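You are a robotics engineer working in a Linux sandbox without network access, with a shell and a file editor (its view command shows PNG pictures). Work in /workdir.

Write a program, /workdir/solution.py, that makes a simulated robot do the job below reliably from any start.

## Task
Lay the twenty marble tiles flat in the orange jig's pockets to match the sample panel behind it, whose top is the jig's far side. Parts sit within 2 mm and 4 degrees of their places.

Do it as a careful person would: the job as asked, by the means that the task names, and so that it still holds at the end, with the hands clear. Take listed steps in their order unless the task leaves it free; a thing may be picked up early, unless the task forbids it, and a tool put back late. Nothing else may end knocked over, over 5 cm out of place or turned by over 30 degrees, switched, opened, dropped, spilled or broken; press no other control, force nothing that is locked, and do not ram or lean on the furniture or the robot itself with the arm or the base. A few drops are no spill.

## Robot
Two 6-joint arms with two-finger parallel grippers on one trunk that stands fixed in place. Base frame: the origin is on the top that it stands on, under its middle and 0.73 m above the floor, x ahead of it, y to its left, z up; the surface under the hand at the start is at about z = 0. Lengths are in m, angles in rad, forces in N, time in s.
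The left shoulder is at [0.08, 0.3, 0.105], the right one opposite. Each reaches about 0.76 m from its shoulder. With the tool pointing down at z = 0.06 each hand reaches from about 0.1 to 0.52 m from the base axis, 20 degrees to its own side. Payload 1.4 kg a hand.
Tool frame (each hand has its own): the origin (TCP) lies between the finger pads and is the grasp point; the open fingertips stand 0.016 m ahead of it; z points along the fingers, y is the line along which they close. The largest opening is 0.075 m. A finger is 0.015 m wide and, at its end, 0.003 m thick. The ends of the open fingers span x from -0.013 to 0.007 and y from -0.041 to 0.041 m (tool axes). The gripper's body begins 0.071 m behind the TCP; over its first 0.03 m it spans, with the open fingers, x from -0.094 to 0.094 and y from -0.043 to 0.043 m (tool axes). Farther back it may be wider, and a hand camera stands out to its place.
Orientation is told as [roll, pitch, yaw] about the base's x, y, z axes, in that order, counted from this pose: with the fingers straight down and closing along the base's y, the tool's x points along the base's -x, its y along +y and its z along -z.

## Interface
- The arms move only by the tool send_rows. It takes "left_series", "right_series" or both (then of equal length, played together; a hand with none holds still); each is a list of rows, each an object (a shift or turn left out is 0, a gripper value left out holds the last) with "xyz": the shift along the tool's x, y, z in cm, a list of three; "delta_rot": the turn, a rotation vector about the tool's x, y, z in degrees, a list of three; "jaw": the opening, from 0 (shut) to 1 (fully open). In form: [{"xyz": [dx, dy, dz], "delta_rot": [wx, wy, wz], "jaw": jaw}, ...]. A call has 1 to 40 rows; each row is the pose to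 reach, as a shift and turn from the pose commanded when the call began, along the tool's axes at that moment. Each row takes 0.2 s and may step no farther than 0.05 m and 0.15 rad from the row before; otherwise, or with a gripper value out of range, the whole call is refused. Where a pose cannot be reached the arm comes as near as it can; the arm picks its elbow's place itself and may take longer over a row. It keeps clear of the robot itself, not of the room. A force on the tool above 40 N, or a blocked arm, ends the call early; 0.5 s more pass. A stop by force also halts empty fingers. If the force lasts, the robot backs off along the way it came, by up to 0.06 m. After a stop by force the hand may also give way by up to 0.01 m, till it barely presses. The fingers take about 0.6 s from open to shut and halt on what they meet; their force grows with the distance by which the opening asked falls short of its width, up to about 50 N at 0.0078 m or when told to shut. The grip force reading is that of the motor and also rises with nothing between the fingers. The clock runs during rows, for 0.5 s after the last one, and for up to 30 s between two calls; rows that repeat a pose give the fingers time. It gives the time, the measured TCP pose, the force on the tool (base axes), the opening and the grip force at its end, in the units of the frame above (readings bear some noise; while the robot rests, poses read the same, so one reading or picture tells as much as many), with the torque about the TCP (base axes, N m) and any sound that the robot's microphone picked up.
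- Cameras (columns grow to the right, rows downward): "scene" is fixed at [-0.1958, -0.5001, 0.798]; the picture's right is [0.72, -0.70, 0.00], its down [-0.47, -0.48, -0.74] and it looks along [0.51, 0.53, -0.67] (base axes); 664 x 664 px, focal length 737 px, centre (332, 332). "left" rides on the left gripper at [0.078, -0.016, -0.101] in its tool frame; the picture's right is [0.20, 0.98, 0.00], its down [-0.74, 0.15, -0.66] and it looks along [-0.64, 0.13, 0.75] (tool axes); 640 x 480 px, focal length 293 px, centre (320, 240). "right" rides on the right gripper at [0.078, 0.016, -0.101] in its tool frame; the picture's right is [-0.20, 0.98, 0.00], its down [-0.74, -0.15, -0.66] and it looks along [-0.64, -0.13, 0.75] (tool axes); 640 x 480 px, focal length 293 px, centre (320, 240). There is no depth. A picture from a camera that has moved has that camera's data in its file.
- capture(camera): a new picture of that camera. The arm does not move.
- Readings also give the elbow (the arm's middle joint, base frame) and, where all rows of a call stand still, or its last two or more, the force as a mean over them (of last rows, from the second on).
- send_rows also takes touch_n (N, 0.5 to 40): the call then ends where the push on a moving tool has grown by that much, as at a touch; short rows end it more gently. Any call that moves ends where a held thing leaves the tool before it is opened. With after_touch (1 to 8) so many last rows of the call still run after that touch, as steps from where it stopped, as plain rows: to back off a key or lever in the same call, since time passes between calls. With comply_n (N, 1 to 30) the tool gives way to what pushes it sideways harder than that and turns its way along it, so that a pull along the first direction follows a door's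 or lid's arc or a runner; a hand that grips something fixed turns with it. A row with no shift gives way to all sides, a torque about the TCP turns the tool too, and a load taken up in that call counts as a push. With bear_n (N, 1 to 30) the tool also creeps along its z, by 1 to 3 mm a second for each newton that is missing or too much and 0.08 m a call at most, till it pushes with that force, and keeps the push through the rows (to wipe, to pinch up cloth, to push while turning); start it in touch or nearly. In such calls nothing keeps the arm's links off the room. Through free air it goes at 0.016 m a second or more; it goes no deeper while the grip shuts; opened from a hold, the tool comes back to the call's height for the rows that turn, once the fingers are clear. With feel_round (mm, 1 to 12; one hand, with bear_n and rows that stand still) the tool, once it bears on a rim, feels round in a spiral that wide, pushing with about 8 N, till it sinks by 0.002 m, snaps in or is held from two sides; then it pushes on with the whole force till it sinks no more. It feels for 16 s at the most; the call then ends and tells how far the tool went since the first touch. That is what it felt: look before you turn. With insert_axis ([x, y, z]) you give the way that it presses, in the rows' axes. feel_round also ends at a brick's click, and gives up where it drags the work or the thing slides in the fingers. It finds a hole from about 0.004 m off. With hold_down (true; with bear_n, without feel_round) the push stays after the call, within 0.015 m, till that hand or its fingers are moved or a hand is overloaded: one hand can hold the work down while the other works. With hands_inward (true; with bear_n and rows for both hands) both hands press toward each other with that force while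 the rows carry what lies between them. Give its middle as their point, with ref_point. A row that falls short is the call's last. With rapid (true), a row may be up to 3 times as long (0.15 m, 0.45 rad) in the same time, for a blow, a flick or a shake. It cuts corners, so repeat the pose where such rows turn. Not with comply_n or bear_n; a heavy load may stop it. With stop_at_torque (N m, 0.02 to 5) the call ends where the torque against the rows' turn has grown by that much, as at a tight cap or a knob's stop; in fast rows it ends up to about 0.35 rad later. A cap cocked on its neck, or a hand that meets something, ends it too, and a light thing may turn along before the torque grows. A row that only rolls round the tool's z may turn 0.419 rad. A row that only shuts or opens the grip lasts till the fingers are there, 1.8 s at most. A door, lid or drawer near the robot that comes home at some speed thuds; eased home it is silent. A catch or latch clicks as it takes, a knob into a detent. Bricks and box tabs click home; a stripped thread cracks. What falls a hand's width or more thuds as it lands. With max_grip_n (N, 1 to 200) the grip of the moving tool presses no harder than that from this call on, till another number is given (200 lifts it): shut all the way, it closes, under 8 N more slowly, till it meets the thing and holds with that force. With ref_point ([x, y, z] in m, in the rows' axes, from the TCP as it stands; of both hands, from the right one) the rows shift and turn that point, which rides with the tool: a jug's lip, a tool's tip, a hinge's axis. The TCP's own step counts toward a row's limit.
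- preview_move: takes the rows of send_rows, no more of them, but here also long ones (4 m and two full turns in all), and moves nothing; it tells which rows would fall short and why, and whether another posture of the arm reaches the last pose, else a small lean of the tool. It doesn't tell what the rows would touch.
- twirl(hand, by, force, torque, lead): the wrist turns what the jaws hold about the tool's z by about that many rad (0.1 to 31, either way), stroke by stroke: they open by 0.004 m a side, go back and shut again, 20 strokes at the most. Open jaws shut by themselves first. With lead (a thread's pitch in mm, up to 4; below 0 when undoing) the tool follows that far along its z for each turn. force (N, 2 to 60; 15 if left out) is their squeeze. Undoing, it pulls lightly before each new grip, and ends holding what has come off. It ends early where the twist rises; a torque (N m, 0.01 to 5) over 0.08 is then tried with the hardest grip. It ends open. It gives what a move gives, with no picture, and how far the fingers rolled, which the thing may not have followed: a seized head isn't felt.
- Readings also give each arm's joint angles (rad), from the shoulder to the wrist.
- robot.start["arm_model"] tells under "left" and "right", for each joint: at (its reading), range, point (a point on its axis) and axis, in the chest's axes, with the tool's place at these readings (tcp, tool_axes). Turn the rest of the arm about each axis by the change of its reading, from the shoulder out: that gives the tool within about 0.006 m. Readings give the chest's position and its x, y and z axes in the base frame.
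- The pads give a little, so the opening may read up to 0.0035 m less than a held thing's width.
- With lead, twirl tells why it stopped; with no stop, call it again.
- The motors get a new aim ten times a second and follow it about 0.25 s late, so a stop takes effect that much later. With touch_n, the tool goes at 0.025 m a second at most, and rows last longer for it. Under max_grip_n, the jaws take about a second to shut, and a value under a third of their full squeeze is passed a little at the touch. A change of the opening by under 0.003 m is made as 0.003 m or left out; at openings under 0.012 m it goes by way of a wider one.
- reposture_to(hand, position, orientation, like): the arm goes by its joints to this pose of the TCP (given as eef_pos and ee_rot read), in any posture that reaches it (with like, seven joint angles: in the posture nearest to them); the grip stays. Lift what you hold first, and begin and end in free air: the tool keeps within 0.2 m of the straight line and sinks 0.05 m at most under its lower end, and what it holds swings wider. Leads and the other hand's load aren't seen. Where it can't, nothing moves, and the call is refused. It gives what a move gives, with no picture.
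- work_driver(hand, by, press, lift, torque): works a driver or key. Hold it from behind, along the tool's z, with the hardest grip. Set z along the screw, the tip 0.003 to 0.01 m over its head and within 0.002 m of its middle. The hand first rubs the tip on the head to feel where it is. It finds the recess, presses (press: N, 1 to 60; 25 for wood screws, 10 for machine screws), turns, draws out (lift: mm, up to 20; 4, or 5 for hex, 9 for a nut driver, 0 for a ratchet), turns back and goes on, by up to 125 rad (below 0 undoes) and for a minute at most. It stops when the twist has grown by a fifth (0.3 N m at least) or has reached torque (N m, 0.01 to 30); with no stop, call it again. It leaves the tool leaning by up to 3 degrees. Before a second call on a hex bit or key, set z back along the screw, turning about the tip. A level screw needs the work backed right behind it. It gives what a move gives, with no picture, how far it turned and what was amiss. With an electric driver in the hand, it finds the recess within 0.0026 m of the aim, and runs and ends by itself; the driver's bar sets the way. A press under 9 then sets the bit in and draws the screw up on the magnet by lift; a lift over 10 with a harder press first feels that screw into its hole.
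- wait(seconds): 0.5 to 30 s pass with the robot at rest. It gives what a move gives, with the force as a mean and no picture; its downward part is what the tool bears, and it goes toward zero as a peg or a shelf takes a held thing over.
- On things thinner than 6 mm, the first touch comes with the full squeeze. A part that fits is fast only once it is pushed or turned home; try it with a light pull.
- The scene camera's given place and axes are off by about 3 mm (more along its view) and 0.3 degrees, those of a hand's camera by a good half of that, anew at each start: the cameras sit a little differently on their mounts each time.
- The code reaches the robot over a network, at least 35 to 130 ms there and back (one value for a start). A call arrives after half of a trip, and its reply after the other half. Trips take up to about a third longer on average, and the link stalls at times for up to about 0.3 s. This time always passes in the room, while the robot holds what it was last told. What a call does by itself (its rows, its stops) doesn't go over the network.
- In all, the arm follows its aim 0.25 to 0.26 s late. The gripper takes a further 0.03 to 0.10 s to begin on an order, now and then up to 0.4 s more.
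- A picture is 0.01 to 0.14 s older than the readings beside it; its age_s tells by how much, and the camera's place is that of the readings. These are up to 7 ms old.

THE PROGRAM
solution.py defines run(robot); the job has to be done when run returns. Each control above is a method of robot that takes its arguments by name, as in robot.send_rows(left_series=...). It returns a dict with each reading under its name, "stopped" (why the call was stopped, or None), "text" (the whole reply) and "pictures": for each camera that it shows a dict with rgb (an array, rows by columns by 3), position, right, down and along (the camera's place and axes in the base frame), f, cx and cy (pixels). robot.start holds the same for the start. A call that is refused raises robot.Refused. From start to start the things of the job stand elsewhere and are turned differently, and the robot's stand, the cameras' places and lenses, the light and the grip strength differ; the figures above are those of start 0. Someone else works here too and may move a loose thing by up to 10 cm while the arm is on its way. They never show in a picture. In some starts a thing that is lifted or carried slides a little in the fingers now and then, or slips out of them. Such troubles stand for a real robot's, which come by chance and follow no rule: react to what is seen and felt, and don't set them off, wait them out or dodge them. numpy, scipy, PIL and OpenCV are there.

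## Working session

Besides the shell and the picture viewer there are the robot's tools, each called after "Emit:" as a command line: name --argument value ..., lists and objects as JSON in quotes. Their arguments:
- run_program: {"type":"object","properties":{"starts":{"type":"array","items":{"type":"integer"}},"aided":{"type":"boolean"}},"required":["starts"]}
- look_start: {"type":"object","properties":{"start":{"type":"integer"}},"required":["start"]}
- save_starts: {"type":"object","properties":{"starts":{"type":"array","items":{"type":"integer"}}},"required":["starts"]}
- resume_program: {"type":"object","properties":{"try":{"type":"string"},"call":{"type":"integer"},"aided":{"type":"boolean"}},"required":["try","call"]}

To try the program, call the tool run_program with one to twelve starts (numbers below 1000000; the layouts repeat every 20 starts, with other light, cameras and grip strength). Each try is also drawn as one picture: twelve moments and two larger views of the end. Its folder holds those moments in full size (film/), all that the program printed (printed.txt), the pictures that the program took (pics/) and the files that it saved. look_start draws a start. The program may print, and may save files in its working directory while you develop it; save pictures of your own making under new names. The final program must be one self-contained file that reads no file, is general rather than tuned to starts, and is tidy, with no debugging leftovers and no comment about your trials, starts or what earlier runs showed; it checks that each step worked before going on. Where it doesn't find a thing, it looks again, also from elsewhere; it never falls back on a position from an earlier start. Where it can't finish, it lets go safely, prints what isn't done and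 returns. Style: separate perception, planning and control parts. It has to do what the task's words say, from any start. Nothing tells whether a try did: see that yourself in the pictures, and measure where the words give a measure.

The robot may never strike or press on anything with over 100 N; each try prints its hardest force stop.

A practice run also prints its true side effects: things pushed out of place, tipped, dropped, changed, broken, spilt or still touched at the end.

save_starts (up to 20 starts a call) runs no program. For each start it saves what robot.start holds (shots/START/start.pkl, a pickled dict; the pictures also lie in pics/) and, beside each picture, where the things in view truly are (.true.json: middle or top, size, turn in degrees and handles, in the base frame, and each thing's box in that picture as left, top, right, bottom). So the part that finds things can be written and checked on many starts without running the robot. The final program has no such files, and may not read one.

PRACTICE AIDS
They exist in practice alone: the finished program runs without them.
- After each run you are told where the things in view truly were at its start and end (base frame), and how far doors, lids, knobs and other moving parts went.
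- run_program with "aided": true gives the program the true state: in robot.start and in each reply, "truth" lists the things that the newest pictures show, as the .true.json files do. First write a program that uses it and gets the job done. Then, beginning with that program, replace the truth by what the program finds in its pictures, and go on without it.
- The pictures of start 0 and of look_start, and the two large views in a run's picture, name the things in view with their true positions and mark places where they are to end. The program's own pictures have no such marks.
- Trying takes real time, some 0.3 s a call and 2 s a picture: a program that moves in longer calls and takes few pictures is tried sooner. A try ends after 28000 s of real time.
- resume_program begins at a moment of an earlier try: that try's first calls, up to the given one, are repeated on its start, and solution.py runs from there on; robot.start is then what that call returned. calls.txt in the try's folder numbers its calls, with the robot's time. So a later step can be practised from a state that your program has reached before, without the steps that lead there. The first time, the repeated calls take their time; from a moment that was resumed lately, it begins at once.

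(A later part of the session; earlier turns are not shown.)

Emit:
run_program --starts '[136,156,40,41,42,43]'

```text
start 136: the program ran to its end; ended at 1165 s after 742 calls; force stops 0; side effects: none; picture: runs/025_start136/film.png
truly, at the start (base frame, m): white marble tile middle [0.144, -0.053, 0.008], turned -100.0 degrees; white marble tile middle [0.36, -0.244, 0.008], turned -100.0 degrees; green marble tile middle [0.306, 0.333, 0.008], turned -104.0 degrees; green marble tile middle [0.206, -0.135, 0.008], turned -72.0 degrees; red marble square middle [0.388, 0.423, 0.008], turned 77.0 degrees; white marble tile middle [0.249, 0.258, 0.008], turned -89.0 degrees; yellow marble square middle [0.676, -0.118, 0.008], turned -75.0 degrees; green marble tile middle [0.384, 0.357, 0.008], turned -88.0 degrees; white marble tile middle [0.285, -0.283, 0.008], turned -92.0 degrees; green marble tile middle [0.154, 0.316, 0.008], turned -65.0 degrees; green marble tile middle [0.348, 0.236, 0.008], turned -99.0 degrees; green marble tile middle [0.378, -0.138, 0.008], turned -89.0 degrees; white marble tile middle [0.323, -0.135, 0.008], turned -105.0 degrees; white marble tile middle [0.494, -0.157, 0.008], turned -37.0 degrees; yellow marble square middle [0.273, 0.431, 0.008], turned 175.0 degrees; green marble tile middle [0.196, 0.162, 0.008], turned -114.0 degrees
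truly, at the end (base frame, m): white marble tile middle [0.273, 0.021, 0.016], turned -90.0 degrees; white marble tile middle [0.333, -0.01, 0.016], turned -90.0 degrees; green marble tile middle [0.319, 0.125, 0.016], turned 180.0 degrees; green marble tile middle [0.378, -0.026, 0.016], turned 0.0 degrees; red marble square middle [0.393, 0.095, 0.016], turned 0.0 degrees; white marble tile middle [0.362, 0.11, 0.016], turned -90.0 degrees; yellow marble square middle [0.393, 0.005, 0.016], turned -90.0 degrees; green marble tile middle [0.363, 0.02, 0.016], turned -89.0 degrees; white marble tile middle [0.288, -0.025, 0.016], turned -180.0 degrees; green marble tile middle [0.272, 0.11, 0.016], turned 90.0 degrees; green marble tile middle [0.334, 0.08, 0.016], turned -90.0 degrees; green marble tile middle [0.423, -0.01, 0.016], turned -90.0 degrees; white marble tile middle [0.318, 0.035, 0.016], turned -180.0 degrees; white marble tile middle [0.423, 0.08, 0.016], turned 90.0 degrees; yellow marble square middle [0.303, 0.095, 0.016], turned 89.0 degrees; green marble tile middle [0.288, 0.065, 0.016], turned -180.0 degrees
0, 0.0, -0.0] jig 880/0.96 meas 0 loose 0 held 0.91/0.67 [-0.1, -0.3, 1.0, -0.0, 2.0, 0.0]
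[700 1055s]   ease from [-0.2, 0.2, 10.2, 0.2, -0.0, -0.1]
[703 1066s]   eased False [0.7, 2.8, 5.4, 0.8, -0.2, 0.2]
[709 1070s]    look inn [-0.4, 0.1, -0.8, 0.0, -0.1, 0.0] jig 865/0.96 meas 0 loose 0 held 0.90/0.60 [0.5, -0.2, 0.3, -0.0, 1.7, 0.2]
[711 1071s]    look inn [0.0, 0.2, 0.8, -0.0, 0.1, -0.0] jig 876/0.97 meas 0 loose 0 held 0.94/0.66 [-0.2, -0.3, 1.1, -0.0, 2.0, 0.0]
[714 1074s]    look inn [0.2, -0.1, -0.4, 0.1, -0.1, -0.0] jig 862/0.96 meas 0 loose 0 held 1.00/0.74 [-0.4, -0.2, 0.9, -0.0, -1.2, 0.0]
[714 1074s]   ease from [-0.3, -0.1, 8.1, 0.0, -3.1, -0.2]
[715 1079s]   eased True [0.3, 0.4, -0.2, -0.0, -0.5, -0.0]
[719 1082s]    look inn [-0.0, -0.1, -0.0, -0.1, 0.0, -0.0] jig 888/0.97 meas 0 loose 0 
[719 1082s]      doubt 9:-0.3
[719 1082s]   laid 20 seating -0.3 [1.1, 0.4, 2.5, -0.0, -11.1, 0.0]
[721 1089s]    look inn [-0.2, 0.5, -0.4, -0.2, -0.2, -0.0] jig 690/0.98 meas 0 loose 0 
[721 1089s]      doubt 9:+0.1
[723 1097s]    look inn [0.6, 0.5, 0.4, -0.1, -0.3, -0.1] jig 791/0.99 meas 0 loose 0 
[723 1097s]      doubt 9:+2.5
[725 1104s]    look inn [-1.7, -1.4, 0.0, 0.2, -0.3, -0.3] jig 746/0.92 meas 0 loose 0 
[725 1104s] INSPECT
[727 1112s]    look inn [-0.3, 0.6, -0.2, -0.2, 0.2, 0.1] jig 924/0.97 meas 0 loose 0 
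[727 1112s]      doubt 18:+1.1 11:+1.7 3:-0.6 10:-1.1 19:+0.3 5:-0.0 4:+1.1 14:-0.1 8:-0.1 15:-0.4 7:-0.1 16:+1.4 17:+0.6 6:+0.7 2:-2.3 1:+0.9 12:+0.5 13:+1.0 9:+0.6
[729 1119s]    look inn [0.1, -0.1, -1.1, 0.1, -0.3, -0.1] jig 949/0.99 meas 0 loose 0 
[729 1119s]      doubt 11:+2.4 10:+0.5 5:+2.1 4:+0.3 14:+0.2 17:+0.6
[731 1126s]    look inn [1.0, -0.7, -0.7, -0.1, 0.0, 0.0] jig 919/0.94 meas 0 loose 0 
[731 1126s]      doubt 10:+2.2 4:+0.7
[733 1131s]    look inn [-0.4, -1.1, 0.7, 0.2, 0.2, 0.1] jig 574/0.96 meas 0 loose 0 
[733 1131s]      doubt 4:+0.7 14:+2.5
[735 1140s]    look inn [0.7, 1.3, -1.3, -0.4, 0.1, 0.0] jig 1054/0.98 meas 0 loose 0 
[735 1140s]      doubt 4:+1.2 14:+2.4
[737 1148s]    look inn [0.1, -0.4, -1.2, -0.1, -0.0, -0.0] jig 987/0.96 meas 0 loose 0 
[737 1148s]      doubt 14:+2.3
[739 1151s]    look inn [0.1, -1.0, 0.1, 0.1, -0.0, 0.0] jig 689/0.98 meas 0 loose 0 
[739 1151s]      doubt 14:+2.4
[741 1158s]    look inn [-0.8, 0.1, -0.8, 0.1, -0.3, -0.2] jig 916/0.99 meas 0 loose 0 
[741 1158s]   inspected 8 7 6 6 6 5 8 6 6 6 7 6 6 6 7 7 6 9 8 6
All twenty tiles lie in their pockets.
[742 1165s] END cpu 166

start 156: the program ran to its end; ended at 1186 s after 733 calls; force stops 0; side effects: none; picture: runs/025_start156/film.png
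truly, at the start (base frame, m): white marble tile middle [0.144, -0.053, 0.008], turned -100.0 degrees; white marble tile middle [0.36, -0.244, 0.008], turned -100.0 degrees; green marble tile middle [0.306, 0.333, 0.008], turned -104.0 degrees; green marble tile middle [0.206, -0.135, 0.008], turned -72.0 degrees; red marble square middle [0.388, 0.423, 0.008], turned 77.0 degrees; white marble tile middle [0.249, 0.258, 0.008], turned -89.0 degrees; yellow marble square middle [0.676, -0.118, 0.008], turned -75.0 degrees; green marble tile middle [0.384, 0.357, 0.008], turned -88.0 degrees; white marble tile middle [0.285, -0.283, 0.008], turned -92.0 degrees; green marble tile middle [0.154, 0.316, 0.008], turned -65.0 degrees; green marble tile middle [0.348, 0.236, 0.008], turned -99.0 degrees; green marble tile middle [0.378, -0.138, 0.008], turned -89.0 degrees; white marble tile middle [0.323, -0.135, 0.008], turned -105.0 degrees; white marble tile middle [0.494, -0.157, 0.008], turned -37.0 degrees; yellow marble square middle [0.273, 0.431, 0.008], turned 175.0 degrees; green marble tile middle [0.196, 0.162, 0.008], turned -114.0 degrees
truly, at the end (base frame, m): white marble tile middle [0.273, 0.02, 0.016], turned 91.0 degrees; white marble tile middle [0.334, -0.01, 0.016], turned -90.0 degrees; green marble tile middle [0.362, 0.02, 0.016], turned -90.0 degrees; green marble tile middle [0.378, -0.025, 0.016], turned 0.0 degrees; red marble square middle [0.393, 0.095, 0.016], turned 89.0 degrees; white marble tile middle [0.363, 0.11, 0.016], turned 90.0 degrees; yellow marble square middle [0.393, 0.005, 0.016], turned 1.0 degrees; green marble tile middle [0.318, 0.126, 0.016], turned -180.0 degrees; white marble tile middle [0.288, -0.025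, 0.016], turned -179.0 degrees; green marble tile middle [0.273, 0.11, 0.016], turned -89.0 degrees; green marble tile middle [0.332, 0.081, 0.016], turned 90.0 degrees; green marble tile middle [0.424, -0.01, 0.016], turned -90.0 degrees; white marble tile middle [0.318, 0.035, 0.016], turned -180.0 degrees; white marble tile middle [0.424, 0.081, 0.016], turned 90.0 degrees; yellow marble square middle [0.303, 0.095, 0.016], turned 180.0 degrees; green marble tile middle [0.288, 0.065, 0.016], turned -180.0 degrees
ook inn [0.5, -0.1, -0.9, 0.0, 0.1, -0.0] jig 916/0.97 meas 0 loose 1 
[688 1084s]      doubt 9:+0.5
[688 1084s]   laid 19 seating 0.5 [-0.0, 0.4, 0.0, 0.0, 0.0, 1.2]
[688 1084s] PICK left green [57, 27, 15] [0.145, 0.316, 0.007] yaw 116 tilt 0 w 57 tilt 40 rim False pocket 13
[691 1095s]    look inn [-0.1, 0.1, -1.0, -0.0, -0.1, -0.0] jig 75/0.93 meas 1 loose 1 
[691 1095s]      doubt 9:+0.5
[694 1099s]    look inn [0.0, 0.2, 0.5, -0.1, 0.1, 0.0] jig 75/0.93 meas 1 loose 1 
[694 1099s]      doubt 9:+0.5
[701 1113s]    look inn [0.3, -1.3, -0.9, 0.1, 0.1, -0.2] jig 348/0.99 meas 0 loose 0 held 0.36/0.34 [0.4, -1.5, 0.4, 0.4, 0.1, 1.0]
[701 1113s]      doubt 9:+0.5
[705 1120s] PUT green [57, 27, 15] [0.179, 0.111, 0.008] yaw 140 tilt 0
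[705 1120s] PICK left green [57, 27, 15] [0.179, 0.111, 0.008] yaw 140 tilt 0 w 57 tilt 0 rim True pocket 13
[707 1123s]    look inn [1.2, -0.4, 0.1, 0.4, 0.1, 0.1] jig 397/0.97 meas 1 loose 1 
[707 1123s]      doubt 9:+0.5
[710 1127s]    look inn [0.5, -0.3, -0.2, 0.2, -0.1, 0.2] jig 266/0.98 meas 1 loose 1 
[710 1127s]      doubt 9:+0.5
[713 1132s] LAY 13
[715 1135s]    look inn [0.1, -0.1, -0.2, -0.1, 0.0, -0.1] jig 579/0.99 meas 0 loose 0 held 0.98/0.59 [0.2, 0.0, 0.2, 0.2, 2.5, -0.2]
[715 1135s]      doubt 9:+0.5
[719 1139s]    look inn [0.3, 0.3, 0.2, 0.0, 0.1, -0.1] jig 534/0.96 meas 0 loose 0 held 0.99/0.66 [0.2, -0.2, -0.1, 0.2, -0.4, -0.2]
[719 1139s]      doubt 9:+0.5
[719 1139s]   ease from [-0.4, 0.1, 8.6, -0.2, -2.9, 0.1]
[720 1144s]   eased True [0.5, -0.3, -0.6, 0.1, 0.1, 0.4]
[724 1147s]    look inn [0.7, 0.8, -0.9, -0.2, -0.1, -0.0] jig 694/0.99 meas 0 loose 0 
[724 1147s]      doubt 9:+0.5 13:+1.0
[724 1147s]   laid 20 seating 1.0 [0.8, 0.0, 0.0, 0.0, 0.0, 0.0]
[724 1147s] INSPECT
[726 1154s]    look inn [0.3, 0.0, 0.4, 0.1, 0.1, -0.0] jig 960/0.99 meas 0 loose 0 
[726 1154s]      doubt 12:+0.4 18:+0.2 11:-0.4 0:+0.3 8:+0.7 3:+1.3 10:+0.8 19:+0.6 5:+2.1 4:+0.4 14:-0.9 15:+0.0 7:+1.1 16:+1.5 17:+0.5 6:+2.0 2:-2.3 1:+0.0 9:+0.3 13:+1.0
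[728 1165s]    look inn [-0.9, 0.4, -0.2, -0.0, -0.3, -0.1] jig 965/0.98 meas 0 loose 0 
[728 1165s]      doubt 12:+1.3 4:+1.6 14:+0.6 17:-0.4 1:+1.9
[730 1172s]    look inn [1.3, -1.0, -0.6, -0.1, -0.1, -0.0] jig 992/0.98 meas 0 loose 0 
[730 1172s]      doubt 4:+2.4
[732 1178s]    look inn [0.3, 1.1, -1.1, -0.3, 0.2, 0.0] jig 701/0.98 meas 0 loose 0 
[732 1178s]   inspected 6 5 9 8 5 5 8 7 6 7 6 5 7 6 5 9 8 8 5 6
All twenty tiles lie in their pockets.
[733 1186s] END cpu 200

start 40: the program ran to its end; ended at 844 s after 538 calls; force stops 0; side effects: none; picture: runs/025_start40/film.png
truly, at the start (base frame, m): white marble tile middle [0.227, -0.131, 0.008], turned -68.0 degrees; white marble tile middle [0.368, -0.222, 0.008], turned 147.0 degrees; green marble tile middle [0.298, 0.329, 0.008], turned -26.0 degrees; green marble tile middle [0.288, -0.266, 0.008], turned -105.0 degrees; red marble square middle [0.569, 0.386, 0.008], turned 93.0 degrees; white marble tile middle [0.152, 0.209, 0.008], turned -122.0 degrees; yellow marble square middle [0.161, 0.086, 0.008], turned 0.0 degrees; green marble tile middle [0.36, 0.367, 0.008], turned 91.0 degrees; white marble tile middle [0.171, -0.22, 0.008], turned -69.0 degrees; green marble tile middle [0.218, 0.313, 0.008], turned -73.0 degrees; green marble tile middle [0.385, 0.227, 0.008], turned -88.0 degrees; green marble tile middle [0.353, -0.119, 0.008], turned -100.0 degrees; white marble tile middle [0.286, -0.108, 0.008], turned -78.0 degrees; white marble tile middle [0.44, -0.244, 0.008], turned -89.0 degrees; yellow marble square middle [0.487, 0.235, 0.008], turned 2.0 degrees; green marble tile middle [0.304, 0.247, 0.008], turned -12.0 degrees
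truly, at the end (base frame, m): white marble tile middle [0.378, 0.065, 0.016], turned 0.0 degrees; white marble tile middle [0.288, -0.025, 0.016], turned 180.0 degrees; green marble tile middle [0.333, 0.08, 0.016], turned -91.0 degrees; green marble tile middle [0.379, -0.025, 0.016], turned 0.0 degrees; red marble square middle [0.303, 0.005, 0.016], turned 90.0 degrees; white marble tile middle [0.408, 0.125, 0.016], turned 0.0 degrees; yellow marble square middle [0.302, 0.096, 0.016], turned 0.0 degrees; green marble tile middle [0.318, 0.126, 0.016], turned 0.0 degrees; white marble tile middle [0.273, 0.02, 0.016], turned -91.0 degrees; green marble tile middle [0.272, 0.111, 0.016], turned 90.0 degrees; green marble tile middle [0.364, 0.02, 0.016], turned -90.0 degrees; green marble tile middle [0.423, -0.011, 0.016], turned -90.0 degrees; white marble tile middle [0.362, 0.11, 0.016], turned 90.0 degrees; white marble tile middle [0.318, 0.036, 0.016], turned 180.0 degrees; yellow marble square middle [0.394, 0.005, 0.016], turned 0.0 degrees; green marble tile middle [0.288, 0.065, 0.016], turned 1.0 degrees
nn [-0.0, -0.1, 1.0, 0.0, 0.2, 0.0] jig 166/0.96 meas 1 loose 2 
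[473 748s]      doubt 1:+2.4
[488 761s]    look inn [0.1, -0.0, 1.0, 0.0, 0.2, 0.0] jig 166/0.96 meas 1 loose 2 
[488 761s]      doubt 1:+2.4
[496 768s]    look inn [0.1, -0.0, 0.6, 0.0, 0.1, 0.0] jig 166/0.96 meas 1 loose 2 
[496 768s]      doubt 1:+2.4
[499 773s] LAY 19
[502 778s]    look inn [1.4, -0.6, -1.7, 0.1, -0.2, 0.0] jig 692/0.93 meas 0 loose 1 held 0.98/0.54 [-0.9, -0.0, 1.3, -0.1, 1.9, 0.1]
[502 778s]      doubt 1:+2.4
[507 783s]    look inn [0.1, -0.0, 0.4, -0.1, 0.1, 0.0] jig 624/0.92 meas 0 loose 1 held 0.75/0.55 [0.2, -0.4, 0.5, 0.0, 1.8, 0.2]
[507 783s]      doubt 1:+2.4
[507 783s]   ease from [0.7, -0.3, 8.3, -0.2, -0.2, 0.1]
[508 788s]   eased True [1.8, -0.3, -0.4, 0.1, -0.4, 0.2]
[512 792s]    look inn [0.3, -0.2, -0.9, 0.1, -0.1, -0.0] jig 845/0.96 meas 0 loose 1 
[512 792s]      doubt 19:+1.6
[512 792s]   laid 19 seating 1.6 [-0.4, 0.4, 0.0, 0.0, 0.0, 0.0]
[512 792s] PICK left white [57, 27, 15] [0.162, 0.213, 0.008] yaw 58 tilt 0 w 57 tilt 20 rim True pocket 0
[514 795s]    look inn [-0.3, 0.2, -1.7, -0.2, -0.3, -0.0] jig 0/0.00 meas 1 loose 1 
[514 795s]      doubt 19:+1.6
[517 798s]    look inn [-0.3, 0.0, 1.0, -0.0, -0.1, 0.0] jig 0/0.00 meas 1 loose 1 
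[517 798s]      doubt 19:+1.6
[520 803s] LAY 0
[522 808s]    look inn [0.1, -0.7, -1.3, -0.1, 0.3, -0.1] jig 753/0.98 meas 0 loose 0 held 0.99/0.79 [-0.1, -0.3, -0.4, -3.7, -0.1, 0.1]
[526 812s]    look inn [0.1, 0.6, 0.3, -0.1, -0.0, -0.0] jig 801/0.95 meas 0 loose 0 held 1.00/0.78 [0.1, -0.9, 1.2, -0.4, -0.1, 0.1]
[526 812s]   ease from [0.2, 0.1, 10.5, 3.2, -0.1, 0.3]
[527 817s]   eased True [0.2, -0.8, 0.7, -0.1, 0.1, -0.2]
[531 821s]    look inn [0.4, 0.4, -0.5, -0.0, 0.0, 0.1] jig 866/0.99 meas 0 loose 0 
[531 821s]      doubt 0:+1.7
[531 821s]   laid 20 seating 1.7 [-0.0, -0.4, 0.0, 0.0, 0.0, 0.0]
[531 821s] INSPECT
[533 824s]    look inn [0.6, 0.2, -0.4, 0.0, 0.1, 0.1] jig 861/0.98 meas 0 loose 0 
[533 824s]      doubt 14:-0.5 12:+0.1 13:+2.4 10:-1.4 11:-1.2 8:+0.5 3:-0.4 4:-0.7 5:+1.3 2:+1.6 9:+1.5 17:-1.6 16:+1.6 7:-0.7 15:+0.7 6:+0.8 18:+1.9 1:-0.9 19:+0.4
[535 831s]    look inn [0.1, -1.5, -0.0, 0.1, 0.0, -0.0] jig 969/0.98 meas 0 loose 0 
[535 831s]      doubt 10:+0.6 11:+2.5 17:+0.4 19:+2.2
[537 838s]    look inn [1.1, 0.5, -0.6, -0.1, 0.0, 0.1] jig 969/0.95 meas 0 loose 0 
[537 838s]   inspected 11 6 5 6 3 5 10 5 6 4 6 4 10 11 6 10 5 3 7 5
All twenty tiles lie in their pockets.
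[538 844s] END cpu 118

start 41: the program ran to its end; ended at 911 s after 601 calls; force stops 0; side effects: none; picture: runs/025_start41/film.png
truly, at the start (base frame, m): white marble tile middle [0.128, -0.171, 0.008], turned 30.0 degrees; white marble tile middle [0.369, -0.381, 0.008], turned -85.0 degrees; green marble tile middle [0.294, 0.257, 0.008], turned -64.0 degrees; green marble tile middle [0.201, -0.257, 0.008], turned -88.0 degrees; red marble square middle [0.499, 0.274, 0.008], turned 108.0 degrees; white marble tile middle [0.226, 0.103, 0.008], turned -71.0 degrees; yellow marble square middle [0.536, -0.264, 0.008], turned -134.0 degrees; green marble tile middle [0.371, 0.274, 0.008], turned -77.0 degrees; white marble tile middle [0.235, -0.365, 0.008], turned -75.0 degrees; green marble tile middle [0.117, 0.176, 0.008], turned -57.0 degrees; green marble tile middle [0.356, 0.128, 0.008], turned -64.0 degrees; green marble tile middle [0.365, -0.226, 0.008], turned -41.0 degrees; white marble tile middle [0.297, -0.205, 0.008], turned -95.0 degrees; white marble tile middle [0.435, -0.354, 0.008], turned -37.0 degrees; yellow marble square middle [0.523, 0.166, 0.008], turned 98.0 degrees; green marble tile middle [0.288, 0.116, 0.008], turned -86.0 degrees
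truly, at the end (base frame, m): white marble tile middle [0.272, -0.08, 0.016], turned 90.0 degrees; white marble tile middle [0.334, -0.11, 0.016], turned -90.0 degrees; green marble tile middle [0.273, 0.01, 0.016], turned -90.0 degrees; green marble tile middle [0.378, -0.126, 0.016], turned -180.0 degrees; red marble square middle [0.393, -0.004, 0.016], turned 0.0 degrees; white marble tile middle [0.362, 0.01, 0.016], turned -90.0 degrees; yellow marble square middle [0.393, -0.096, 0.016], turned -180.0 degrees; green marble tile middle [0.318, 0.026, 0.016], turned -180.0 degrees; white marble tile middle [0.287, -0.126, 0.016], turned 0.0 degrees; green marble tile middle [0.408, -0.065, 0.016], turned 180.0 degrees; green marble tile middle [0.332, -0.019, 0.016], turned -90.0 degrees; green marble tile middle [0.423, -0.11, 0.016], turned 91.0 degrees; white marble tile middle [0.318, -0.065, 0.016], turned -180.0 degrees; white marble tile middle [0.378, -0.034, 0.016], turned 0.0 degrees; yellow marble square middle [0.303, -0.005, 0.016], turned -1.0 degrees; green marble tile middle [0.288, -0.035, 0.016], turned 0.0 degrees
eas 0 loose 1 held 0.87/0.65 [-1.6, -0.3, -0.2, -0.0, -0.3, 0.2]
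[554 823s]    look inn [-0.2, -0.2, -0.3, 0.0, -0.0, -0.0] jig 1078/0.97 meas 0 loose 1 held 0.79/0.68 [-1.7, -0.1, -0.0, -0.0, -0.2, 0.2]
[556 824s]    look inn [-0.5, -0.1, 0.1, -0.0, 0.0, -0.0] jig 1064/0.96 meas 0 loose 1 held 0.61/0.53 [0.8, 0.4, -1.0, 0.0, 5.6, 0.0] SLID
[556 824s]   ease from [1.3, 0.4, 8.3, -0.0, 6.0, -0.1]
[557 829s]   eased True [2.3, 1.1, 3.0, -0.1, -0.3, -0.1]
[561 833s]    look inn [1.0, -0.0, -0.2, 0.0, 0.1, 0.1] jig 1043/0.98 meas 0 loose 1 
[561 833s]   laid 19 seating 3.0 [-0.8, 0.4, 0.0, 0.0, 0.0, 0.0]
[561 833s] PICK right green [57, 27, 15] [0.127, 0.179, 0.008] yaw 123 tilt 0 w 27 tilt 20 rim True pocket 5
[564 846s]    look inn [-0.1, 0.1, 0.2, -0.1, -0.1, -0.0] jig 122/0.96 meas 1 loose 1 
[567 850s]    look inn [-0.1, 0.1, 0.9, -0.2, -0.1, -0.0] jig 122/0.96 meas 1 loose 1 
[570 855s] LAY 5
[573 861s]    look inn [0.2, 0.3, 0.2, 0.1, 0.1, 0.1] jig 838/0.97 meas 0 loose 0 held 0.88/0.53 [0.6, 0.1, 1.0, 0.0, 1.0, 0.1]
[580 868s]    look inn [0.3, -0.3, 0.5, 0.1, 0.1, -0.0] jig 979/0.92 meas 0 loose 0 held 0.98/0.40 [2.1, -0.1, 0.1, 0.1, 0.6, 0.0]
[585 872s]    look inn [0.2, -0.2, 0.0, 0.0, 0.1, 0.0] jig 941/0.96 meas 0 loose 0 held 0.89/0.61 [0.2, 0.0, 0.8, 0.0, 0.1, 0.3]
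[587 873s]    look inn [-0.2, 0.1, -0.0, 0.0, -0.0, 0.0] jig 994/0.94 meas 0 loose 0 held 0.90/0.51 [1.1, -0.0, 0.2, 0.1, -0.2, 0.2]
[587 873s]   ease from [-0.0, -0.8, 8.5, -0.1, -0.6, -0.2]
[588 878s]   eased True [1.2, -0.2, -0.3, 0.7, 0.2, -0.2]
[592 882s]    look inn [0.6, -0.2, -0.9, -0.2, -0.1, -0.1] jig 917/0.96 meas 0 loose 0 
[592 882s]      doubt 5:+0.8
[592 882s]   laid 20 seating 0.8 [-0.4, 0.4, 0.0, 0.0, 0.0, 0.0]
[592 882s] INSPECT
[594 886s]    look inn [0.3, 0.5, -0.4, -0.1, 0.2, 0.0] jig 916/0.98 meas 0 loose 0 
[594 886s]      doubt 12:+1.4 13:+1.5 10:-2.0 11:+0.3 3:-0.7 14:-0.3 0:+2.4 4:+0.9 6:+1.1 15:+0.2 19:-0.2 17:-0.1 16:+1.3 7:+0.5 18:+1.5 2:-0.4 1:+1.4 9:+0.6 8:+0.4 5:-0.2
[596 894s]    look inn [-0.4, 0.1, -0.8, 0.0, -0.2, -0.1] jig 952/0.97 meas 0 loose 0 
[596 894s]      doubt 10:+0.2 14:+0.5 4:+1.5 19:+2.0 17:+0.2 18:+2.1 8:+1.2 5:+0.8
[598 900s]    look inn [0.4, -0.7, -0.3, 0.2, 0.1, 0.1] jig 964/0.98 meas 0 loose 0 
[598 900s]      doubt 10:+0.4
[600 905s]    look inn [0.3, -0.6, 0.2, 0.1, 0.1, -0.0] jig 590/0.99 meas 0 loose 0 
[600 905s]   inspected 8 6 9 5 3 7 6 8 7 7 7 6 6 5 4 6 6 8 11 5
All twenty tiles lie in their pockets.
[601 911s] END cpu 130

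start 42: the program ran to its end; ended at 1268 s after 744 calls; force stops 0; side effects: none; picture: runs/025_start42/film.png
truly, at the start (base frame, m): white marble tile middle [0.144, 0.059, 0.008], turned -58.0 degrees; white marble tile middle [0.348, -0.15, 0.008], turned -88.0 degrees; green marble tile middle [0.309, 0.437, 0.008], turned -100.0 degrees; green marble tile middle [0.18, -0.043, 0.008], turned -116.0 degrees; red marble square middle [0.375, 0.303, 0.008], turned 168.0 degrees; white marble tile middle [0.234, 0.342, 0.008], turned -39.0 degrees; yellow marble square middle [0.496, 0.116, 0.008], turned -57.0 degrees; green marble tile middle [0.377, 0.456, 0.008], turned -91.0 degrees; white marble tile middle [0.259, -0.15, 0.008], turned -88.0 degrees; green marble tile middle [0.36, 0.374, 0.008], turned -82.0 degrees; green marble tile middle [0.377, -0.05, 0.008], turned -96.0 degrees; white marble tile middle [0.297, -0.022, 0.008], turned -87.0 degrees; white marble tile middle [0.434, -0.149, 0.008], turned -178.0 degrees; yellow marble square middle [0.559, 0.372, 0.008], turned 55.0 degrees; green marble tile middle [0.3, 0.32, 0.008], turned -100.0 degrees; red marble square middle [0.572, -0.015, 0.008], turned -104.0 degrees
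truly, at the end (base frame, m): white marble tile middle [0.318, 0.135, 0.016], turned 0.0 degrees; white marble tile middle [0.288, 0.075, 0.016], turned -180.0 degrees; green marble tile middle [0.318, 0.225, 0.016], turned -180.0 degrees; green marble tile middle [0.378, 0.075, 0.016], turned 0.0 degrees; red marble square middle [0.392, 0.195, 0.016], turned 90.0 degrees; white marble tile middle [0.363, 0.21, 0.016], turned -89.0 degrees; yellow marble square middle [0.393, 0.105, 0.016], turned -89.0 degrees; green marble tile middle [0.334, 0.18, 0.016], turned -90.0 degrees; white marble tile middle [0.272, 0.12, 0.016], turned 90.0 degrees; green marble tile middle [0.272, 0.21, 0.016], turned 90.0 degrees; green marble tile middle [0.364, 0.12, 0.016], turned 90.0 degrees; green marble tile middle [0.423, 0.09, 0.016], turned -90.0 degrees; white marble tile middle [0.424, 0.18, 0.016], turned -90.0 degrees; white marble tile middle [0.334, 0.09, 0.016], turned -90.0 degrees; yellow marble square middle [0.303, 0.195, 0.016], turned 0.0 degrees; green marble tile middle [0.287, 0.164, 0.016], turned 180.0 degrees
   doubt 14:+0.9
[690 1152s]    look inn [0.0, 0.0, 0.0, 0.0, 0.0, 0.0] jig 321/0.96 meas 0 loose 1 
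[690 1152s]      doubt 14:+0.9
[699 1169s]    look inn [1.6, 1.9, 0.1, -0.1, 0.1, 0.0] jig 674/0.85 meas 0 loose 0 held 1.00/0.58 [-0.3, -0.0, 1.2, -0.1, -0.1, 0.1]
[699 1169s]      doubt 14:+0.9
[703 1176s] PUT red [27, 27, 15] [0.306, -0.012, 0.008] yaw 100 tilt 0
[703 1176s] PICK left red [27, 27, 15] [0.306, -0.012, 0.008] yaw 100 tilt 0 w 27 tilt 0 rim True pocket 19
[706 1188s]    look inn [-0.4, 1.8, -0.7, 0.0, -0.2, -0.1] jig 519/0.97 meas 1 loose 1 
[709 1191s]    look inn [-0.5, 0.1, -0.0, -0.1, -0.1, 0.0] jig 353/0.97 meas 1 loose 1 
[715 1199s] LAY 19
[717 1204s]    look inn [-0.3, 0.5, -0.8, -0.1, -0.0, 0.0] jig 900/0.96 meas 0 loose 0 held 1.00/0.59 [0.1, -0.5, -0.8, 0.4, 0.1, 0.2]
[720 1207s]    look inn [-0.1, -0.2, 0.5, 0.0, -0.0, -0.1] jig 930/0.96 meas 0 loose 0 held 0.85/0.45 [0.1, -0.1, -0.2, 1.5, 0.1, 0.3]
[724 1210s]    look inn [-0.0, -0.3, 0.1, 0.1, 0.0, -0.0] jig 893/0.99 meas 0 loose 0 held 0.85/0.46 [0.1, -0.1, -0.2, 0.1, -0.0, -0.1]
[724 1210s]   ease from [0.3, -0.3, 8.9, -1.5, -0.1, -0.4]
[725 1215s]   eased True [0.1, -0.1, 0.5, -0.3, -0.2, 0.2]
[729 1218s]    look inn [-0.4, 0.1, -0.7, -0.1, -0.1, 0.0] jig 917/0.97 meas 0 loose 0 
[729 1218s]      doubt 19:-0.3
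[729 1218s]   laid 20 seating -0.3 [-0.4, -1.1, 2.4, -10.6, 0.0, -0.0]
[731 1221s]    look inn [-0.8, -0.6, -0.4, -0.0, -0.3, -0.1] jig 767/0.97 meas 0 loose 0 
[731 1221s]      doubt 19:-0.6
[733 1229s]    look inn [-0.4, 0.3, -0.9, 0.1, -0.2, -0.2] jig 757/0.98 meas 0 loose 0 
[733 1229s]      doubt 19:+1.3
[735 1237s]    look inn [0.2, 0.3, 1.0, 0.3, 0.0, 0.0] jig 900/0.97 meas 0 loose 0 
[735 1237s] INSPECT
[737 1240s]    look inn [-0.6, -0.1, -0.6, -0.1, -0.1, -0.0] jig 987/0.98 meas 0 loose 0 
[737 1240s]      doubt 4:+1.8 3:+1.9 12:+0.3 15:-1.0 0:-0.4 5:+0.3 10:-1.0 7:+0.7 1:+1.0 8:-1.2 11:+0.1 2:-0.8 6:+2.1 9:+1.0 17:+2.5 16:-1.2 18:+0.4 14:+0.8 19:+0.6
[739 1250s]    look inn [-1.2, 0.1, 0.4, -0.2, -0.3, -0.2] jig 927/0.99 meas 0 loose 0 
[739 1250s]      doubt 15:+2.3 0:+2.4 5:+2.4 8:-1.4 11:+2.2 2:+1.9 16:+0.9 14:+1.8
[741 1257s]    look inn [1.5, -1.0, -0.2, -0.1, -0.0, -0.1] jig 989/0.98 meas 0 loose 0 
[741 1257s]      doubt 12:+2.1 8:+2.2
[743 1263s]    look inn [-0.9, 0.6, -1.1, 0.0, -0.1, -0.1] jig 959/0.99 meas 0 loose 0 
[743 1263s]   inspected 7 6 5 9 5 6 10 9 4 6 7 6 8 7 6 7 8 11 11 7
All twenty tiles lie in their pockets.
[744 1268s] END cpu 177

start 43: the program ran to its end; ended at 1101 s after 673 calls; force stops 0; side effects: none; picture: runs/025_start43/film.png
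truly, at the start (base frame, m): white marble tile middle [0.15, -0.015, 0.008], turned -76.0 degrees; white marble tile middle [0.361, -0.278, 0.008], turned -69.0 degrees; green marble tile middle [0.286, 0.352, 0.008], turned -85.0 degrees; green marble tile middle [0.248, -0.142, 0.008], turned -120.0 degrees; red marble square middle [0.561, 0.298, 0.008], turned 111.0 degrees; white marble tile middle [0.239, 0.227, 0.008], turned -130.0 degrees; green marble tile middle [0.345, 0.398, 0.008], turned -58.0 degrees; white marble tile middle [0.099, -0.169, 0.008], turned 109.0 degrees; green marble tile middle [0.215, 0.328, 0.008], turned -123.0 degrees; green marble tile middle [0.372, 0.228, 0.008], turned -87.0 degrees; green marble tile middle [0.38, -0.17, 0.008], turned -87.0 degrees; white marble tile middle [0.307, -0.161, 0.008], turned 80.0 degrees; white marble tile middle [0.531, -0.18, 0.008], turned -70.0 degrees; yellow marble square middle [0.483, 0.013, 0.008], turned 75.0 degrees; green marble tile middle [0.309, 0.244, 0.008], turned -84.0 degrees; red marble square middle [0.423, 0.228, 0.008], turned 83.0 degrees
truly, at the end (base frame, m): white marble tile middle [0.378, 0.064, 0.016], turned 0.0 degrees; white marble tile middle [0.288, -0.026, 0.016], turned -180.0 degrees; green marble tile middle [0.334, 0.08, 0.016], turned 90.0 degrees; green marble tile middle [0.379, -0.026, 0.016], turned 0.0 degrees; red marble square middle [0.303, 0.005, 0.016], turned 0.0 degrees; white marble tile middle [0.423, 0.081, 0.016], turned -90.0 degrees; yellow marble square middle [0.393, 0.005, 0.016], turned 0.0 degrees; green marble tile middle [0.318, 0.125, 0.016], turned 180.0 degrees; white marble tile middle [0.363, 0.11, 0.016], turned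 90.0 degrees; green marble tile middle [0.272, 0.11, 0.016], turned 90.0 degrees; green marble tile middle [0.364, 0.02, 0.016], turned 90.0 degrees; green marble tile middle [0.423, -0.011, 0.016], turned -90.0 degrees; white marble tile middle [0.272, 0.02, 0.016], turned 90.0 degrees; white marble tile middle [0.318, 0.035, 0.016], turned 0.0 degrees; yellow marble square middle [0.303, 0.095, 0.016], turned -91.0 degrees; green marble tile middle [0.288, 0.065, 0.016], turned -180.0 degrees
:+1.7
[613 972s]   laid 19 seating 1.7 [0.0, 0.0, 0.0, 0.0, 0.0, -1.2]
[615 979s]    look inn [-0.7, 0.9, -0.6, 0.0, -0.3, -0.0] jig 726/0.97 meas 0 loose 3 
[615 979s] PICK right white [57, 27, 15] [0.556, -0.168, 0.007] yaw 115 tilt 0 w 27 tilt 20 rim False pocket 15
[618 992s]    look inn [0.1, -0.2, -0.3, 0.0, 0.1, 0.0] jig 69/1.00 meas 1 loose 3 
[622 997s]    look inn [-0.1, -0.0, -0.3, 0.0, -0.0, -0.0] jig 69/1.00 meas 1 loose 3 
[627 1010s]    look inn [-0.1, 0.1, -0.5, 0.2, 0.1, 0.5] jig 235/0.87 meas 0 loose 2 held 1.00/0.23 [0.1, -0.3, 1.8, -0.1, -1.5, 0.1]
[632 1018s] PUT white [57, 27, 15] [0.192, 0.031, 0.008] yaw 180 tilt 0
[632 1018s] PICK left white [57, 27, 15] [0.192, 0.031, 0.008] yaw 180 tilt 0 w 57 tilt 0 rim True pocket 15
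[636 1033s]    look inn [0.7, 0.4, -1.1, -0.1, 0.0, 0.1] jig 540/0.96 meas 1 loose 3 
[639 1037s]    look inn [0.1, 0.1, 0.5, 0.1, -0.0, -0.0] jig 376/0.98 meas 1 loose 3 
[643 1041s]    look inn [0.1, -0.0, -0.2, 0.0, 0.0, -0.0] jig 354/0.97 meas 1 loose 3 
[649 1049s] LAY 15
[651 1051s]    look inn [-0.8, 0.0, -0.0, 0.0, 0.0, 0.0] jig 881/0.96 meas 0 loose 2 held 0.82/0.33 [-0.6, 0.3, 0.8, 1.7, 0.4, 0.5]
[655 1055s]    look inn [0.4, -0.2, 0.5, -0.0, 0.1, 0.0] jig 992/0.96 meas 0 loose 2 held 0.97/0.25 [-0.3, 0.1, 0.3, 0.1, 0.2, 0.2]
[659 1058s]    look inn [-0.2, 0.1, -0.3, -0.0, -0.0, 0.0] jig 980/0.99 meas 0 loose 2 held 0.89/0.21 [-0.4, 0.2, 0.5, -0.0, 0.1, 0.2]
[659 1058s]   ease from [0.1, -0.4, 7.9, -0.3, -0.1, -0.2]
[660 1063s]   eased True [-0.4, -0.3, 0.8, 0.4, -0.1, -0.1]
[664 1067s]    look inn [0.0, -0.2, -0.0, 0.1, -0.0, 0.0] jig 1049/0.99 meas 0 loose 2 
[664 1067s]      doubt 15:+1.0
[664 1067s]   laid 20 seating 1.0 [-0.0, -0.4, 0.0, 0.0, 0.0, 0.0]
[664 1067s] INSPECT
[666 1071s]    look inn [-0.6, 1.2, -0.3, -0.4, -0.2, 0.1] jig 971/0.96 meas 0 loose 2 
[666 1071s]      doubt 12:-1.7 4:+0.8 13:+0.5 0:-1.1 2:-0.6 8:-1.0 10:-0.2 11:+0.4 1:+0.1 5:+1.6 3:-0.8 16:+0.3 18:+0.9 17:+1.1 7:+0.4 6:+1.5 9:+1.2 19:+1.2 14:+0.2 15:+0.5
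[668 1080s]    look inn [-0.6, 0.5, -0.4, -0.1, -0.1, -0.2] jig 941/0.99 meas 0 loose 2 
[668 1080s]      doubt 12:+0.4 4:+0.5 8:+2.2 10:+1.6 17:+1.6
[670 1087s]    look inn [1.2, -1.6, 0.4, 0.0, -0.1, 0.1] jig 975/0.98 meas 0 loose 2 
[670 1087s]      doubt 4:+2.4
[672 1093s]    look inn [0.2, 1.1, -1.2, -0.3, 0.2, -0.0] jig 679/0.96 meas 0 loose 2 
[672 1093s]   inspected 11 7 9 9 4 6 6 7 4 5 6 6 6 6 8 5 6 9 5 6
All twenty tiles lie in their pockets.
[673 1101s] END cpu 149
```

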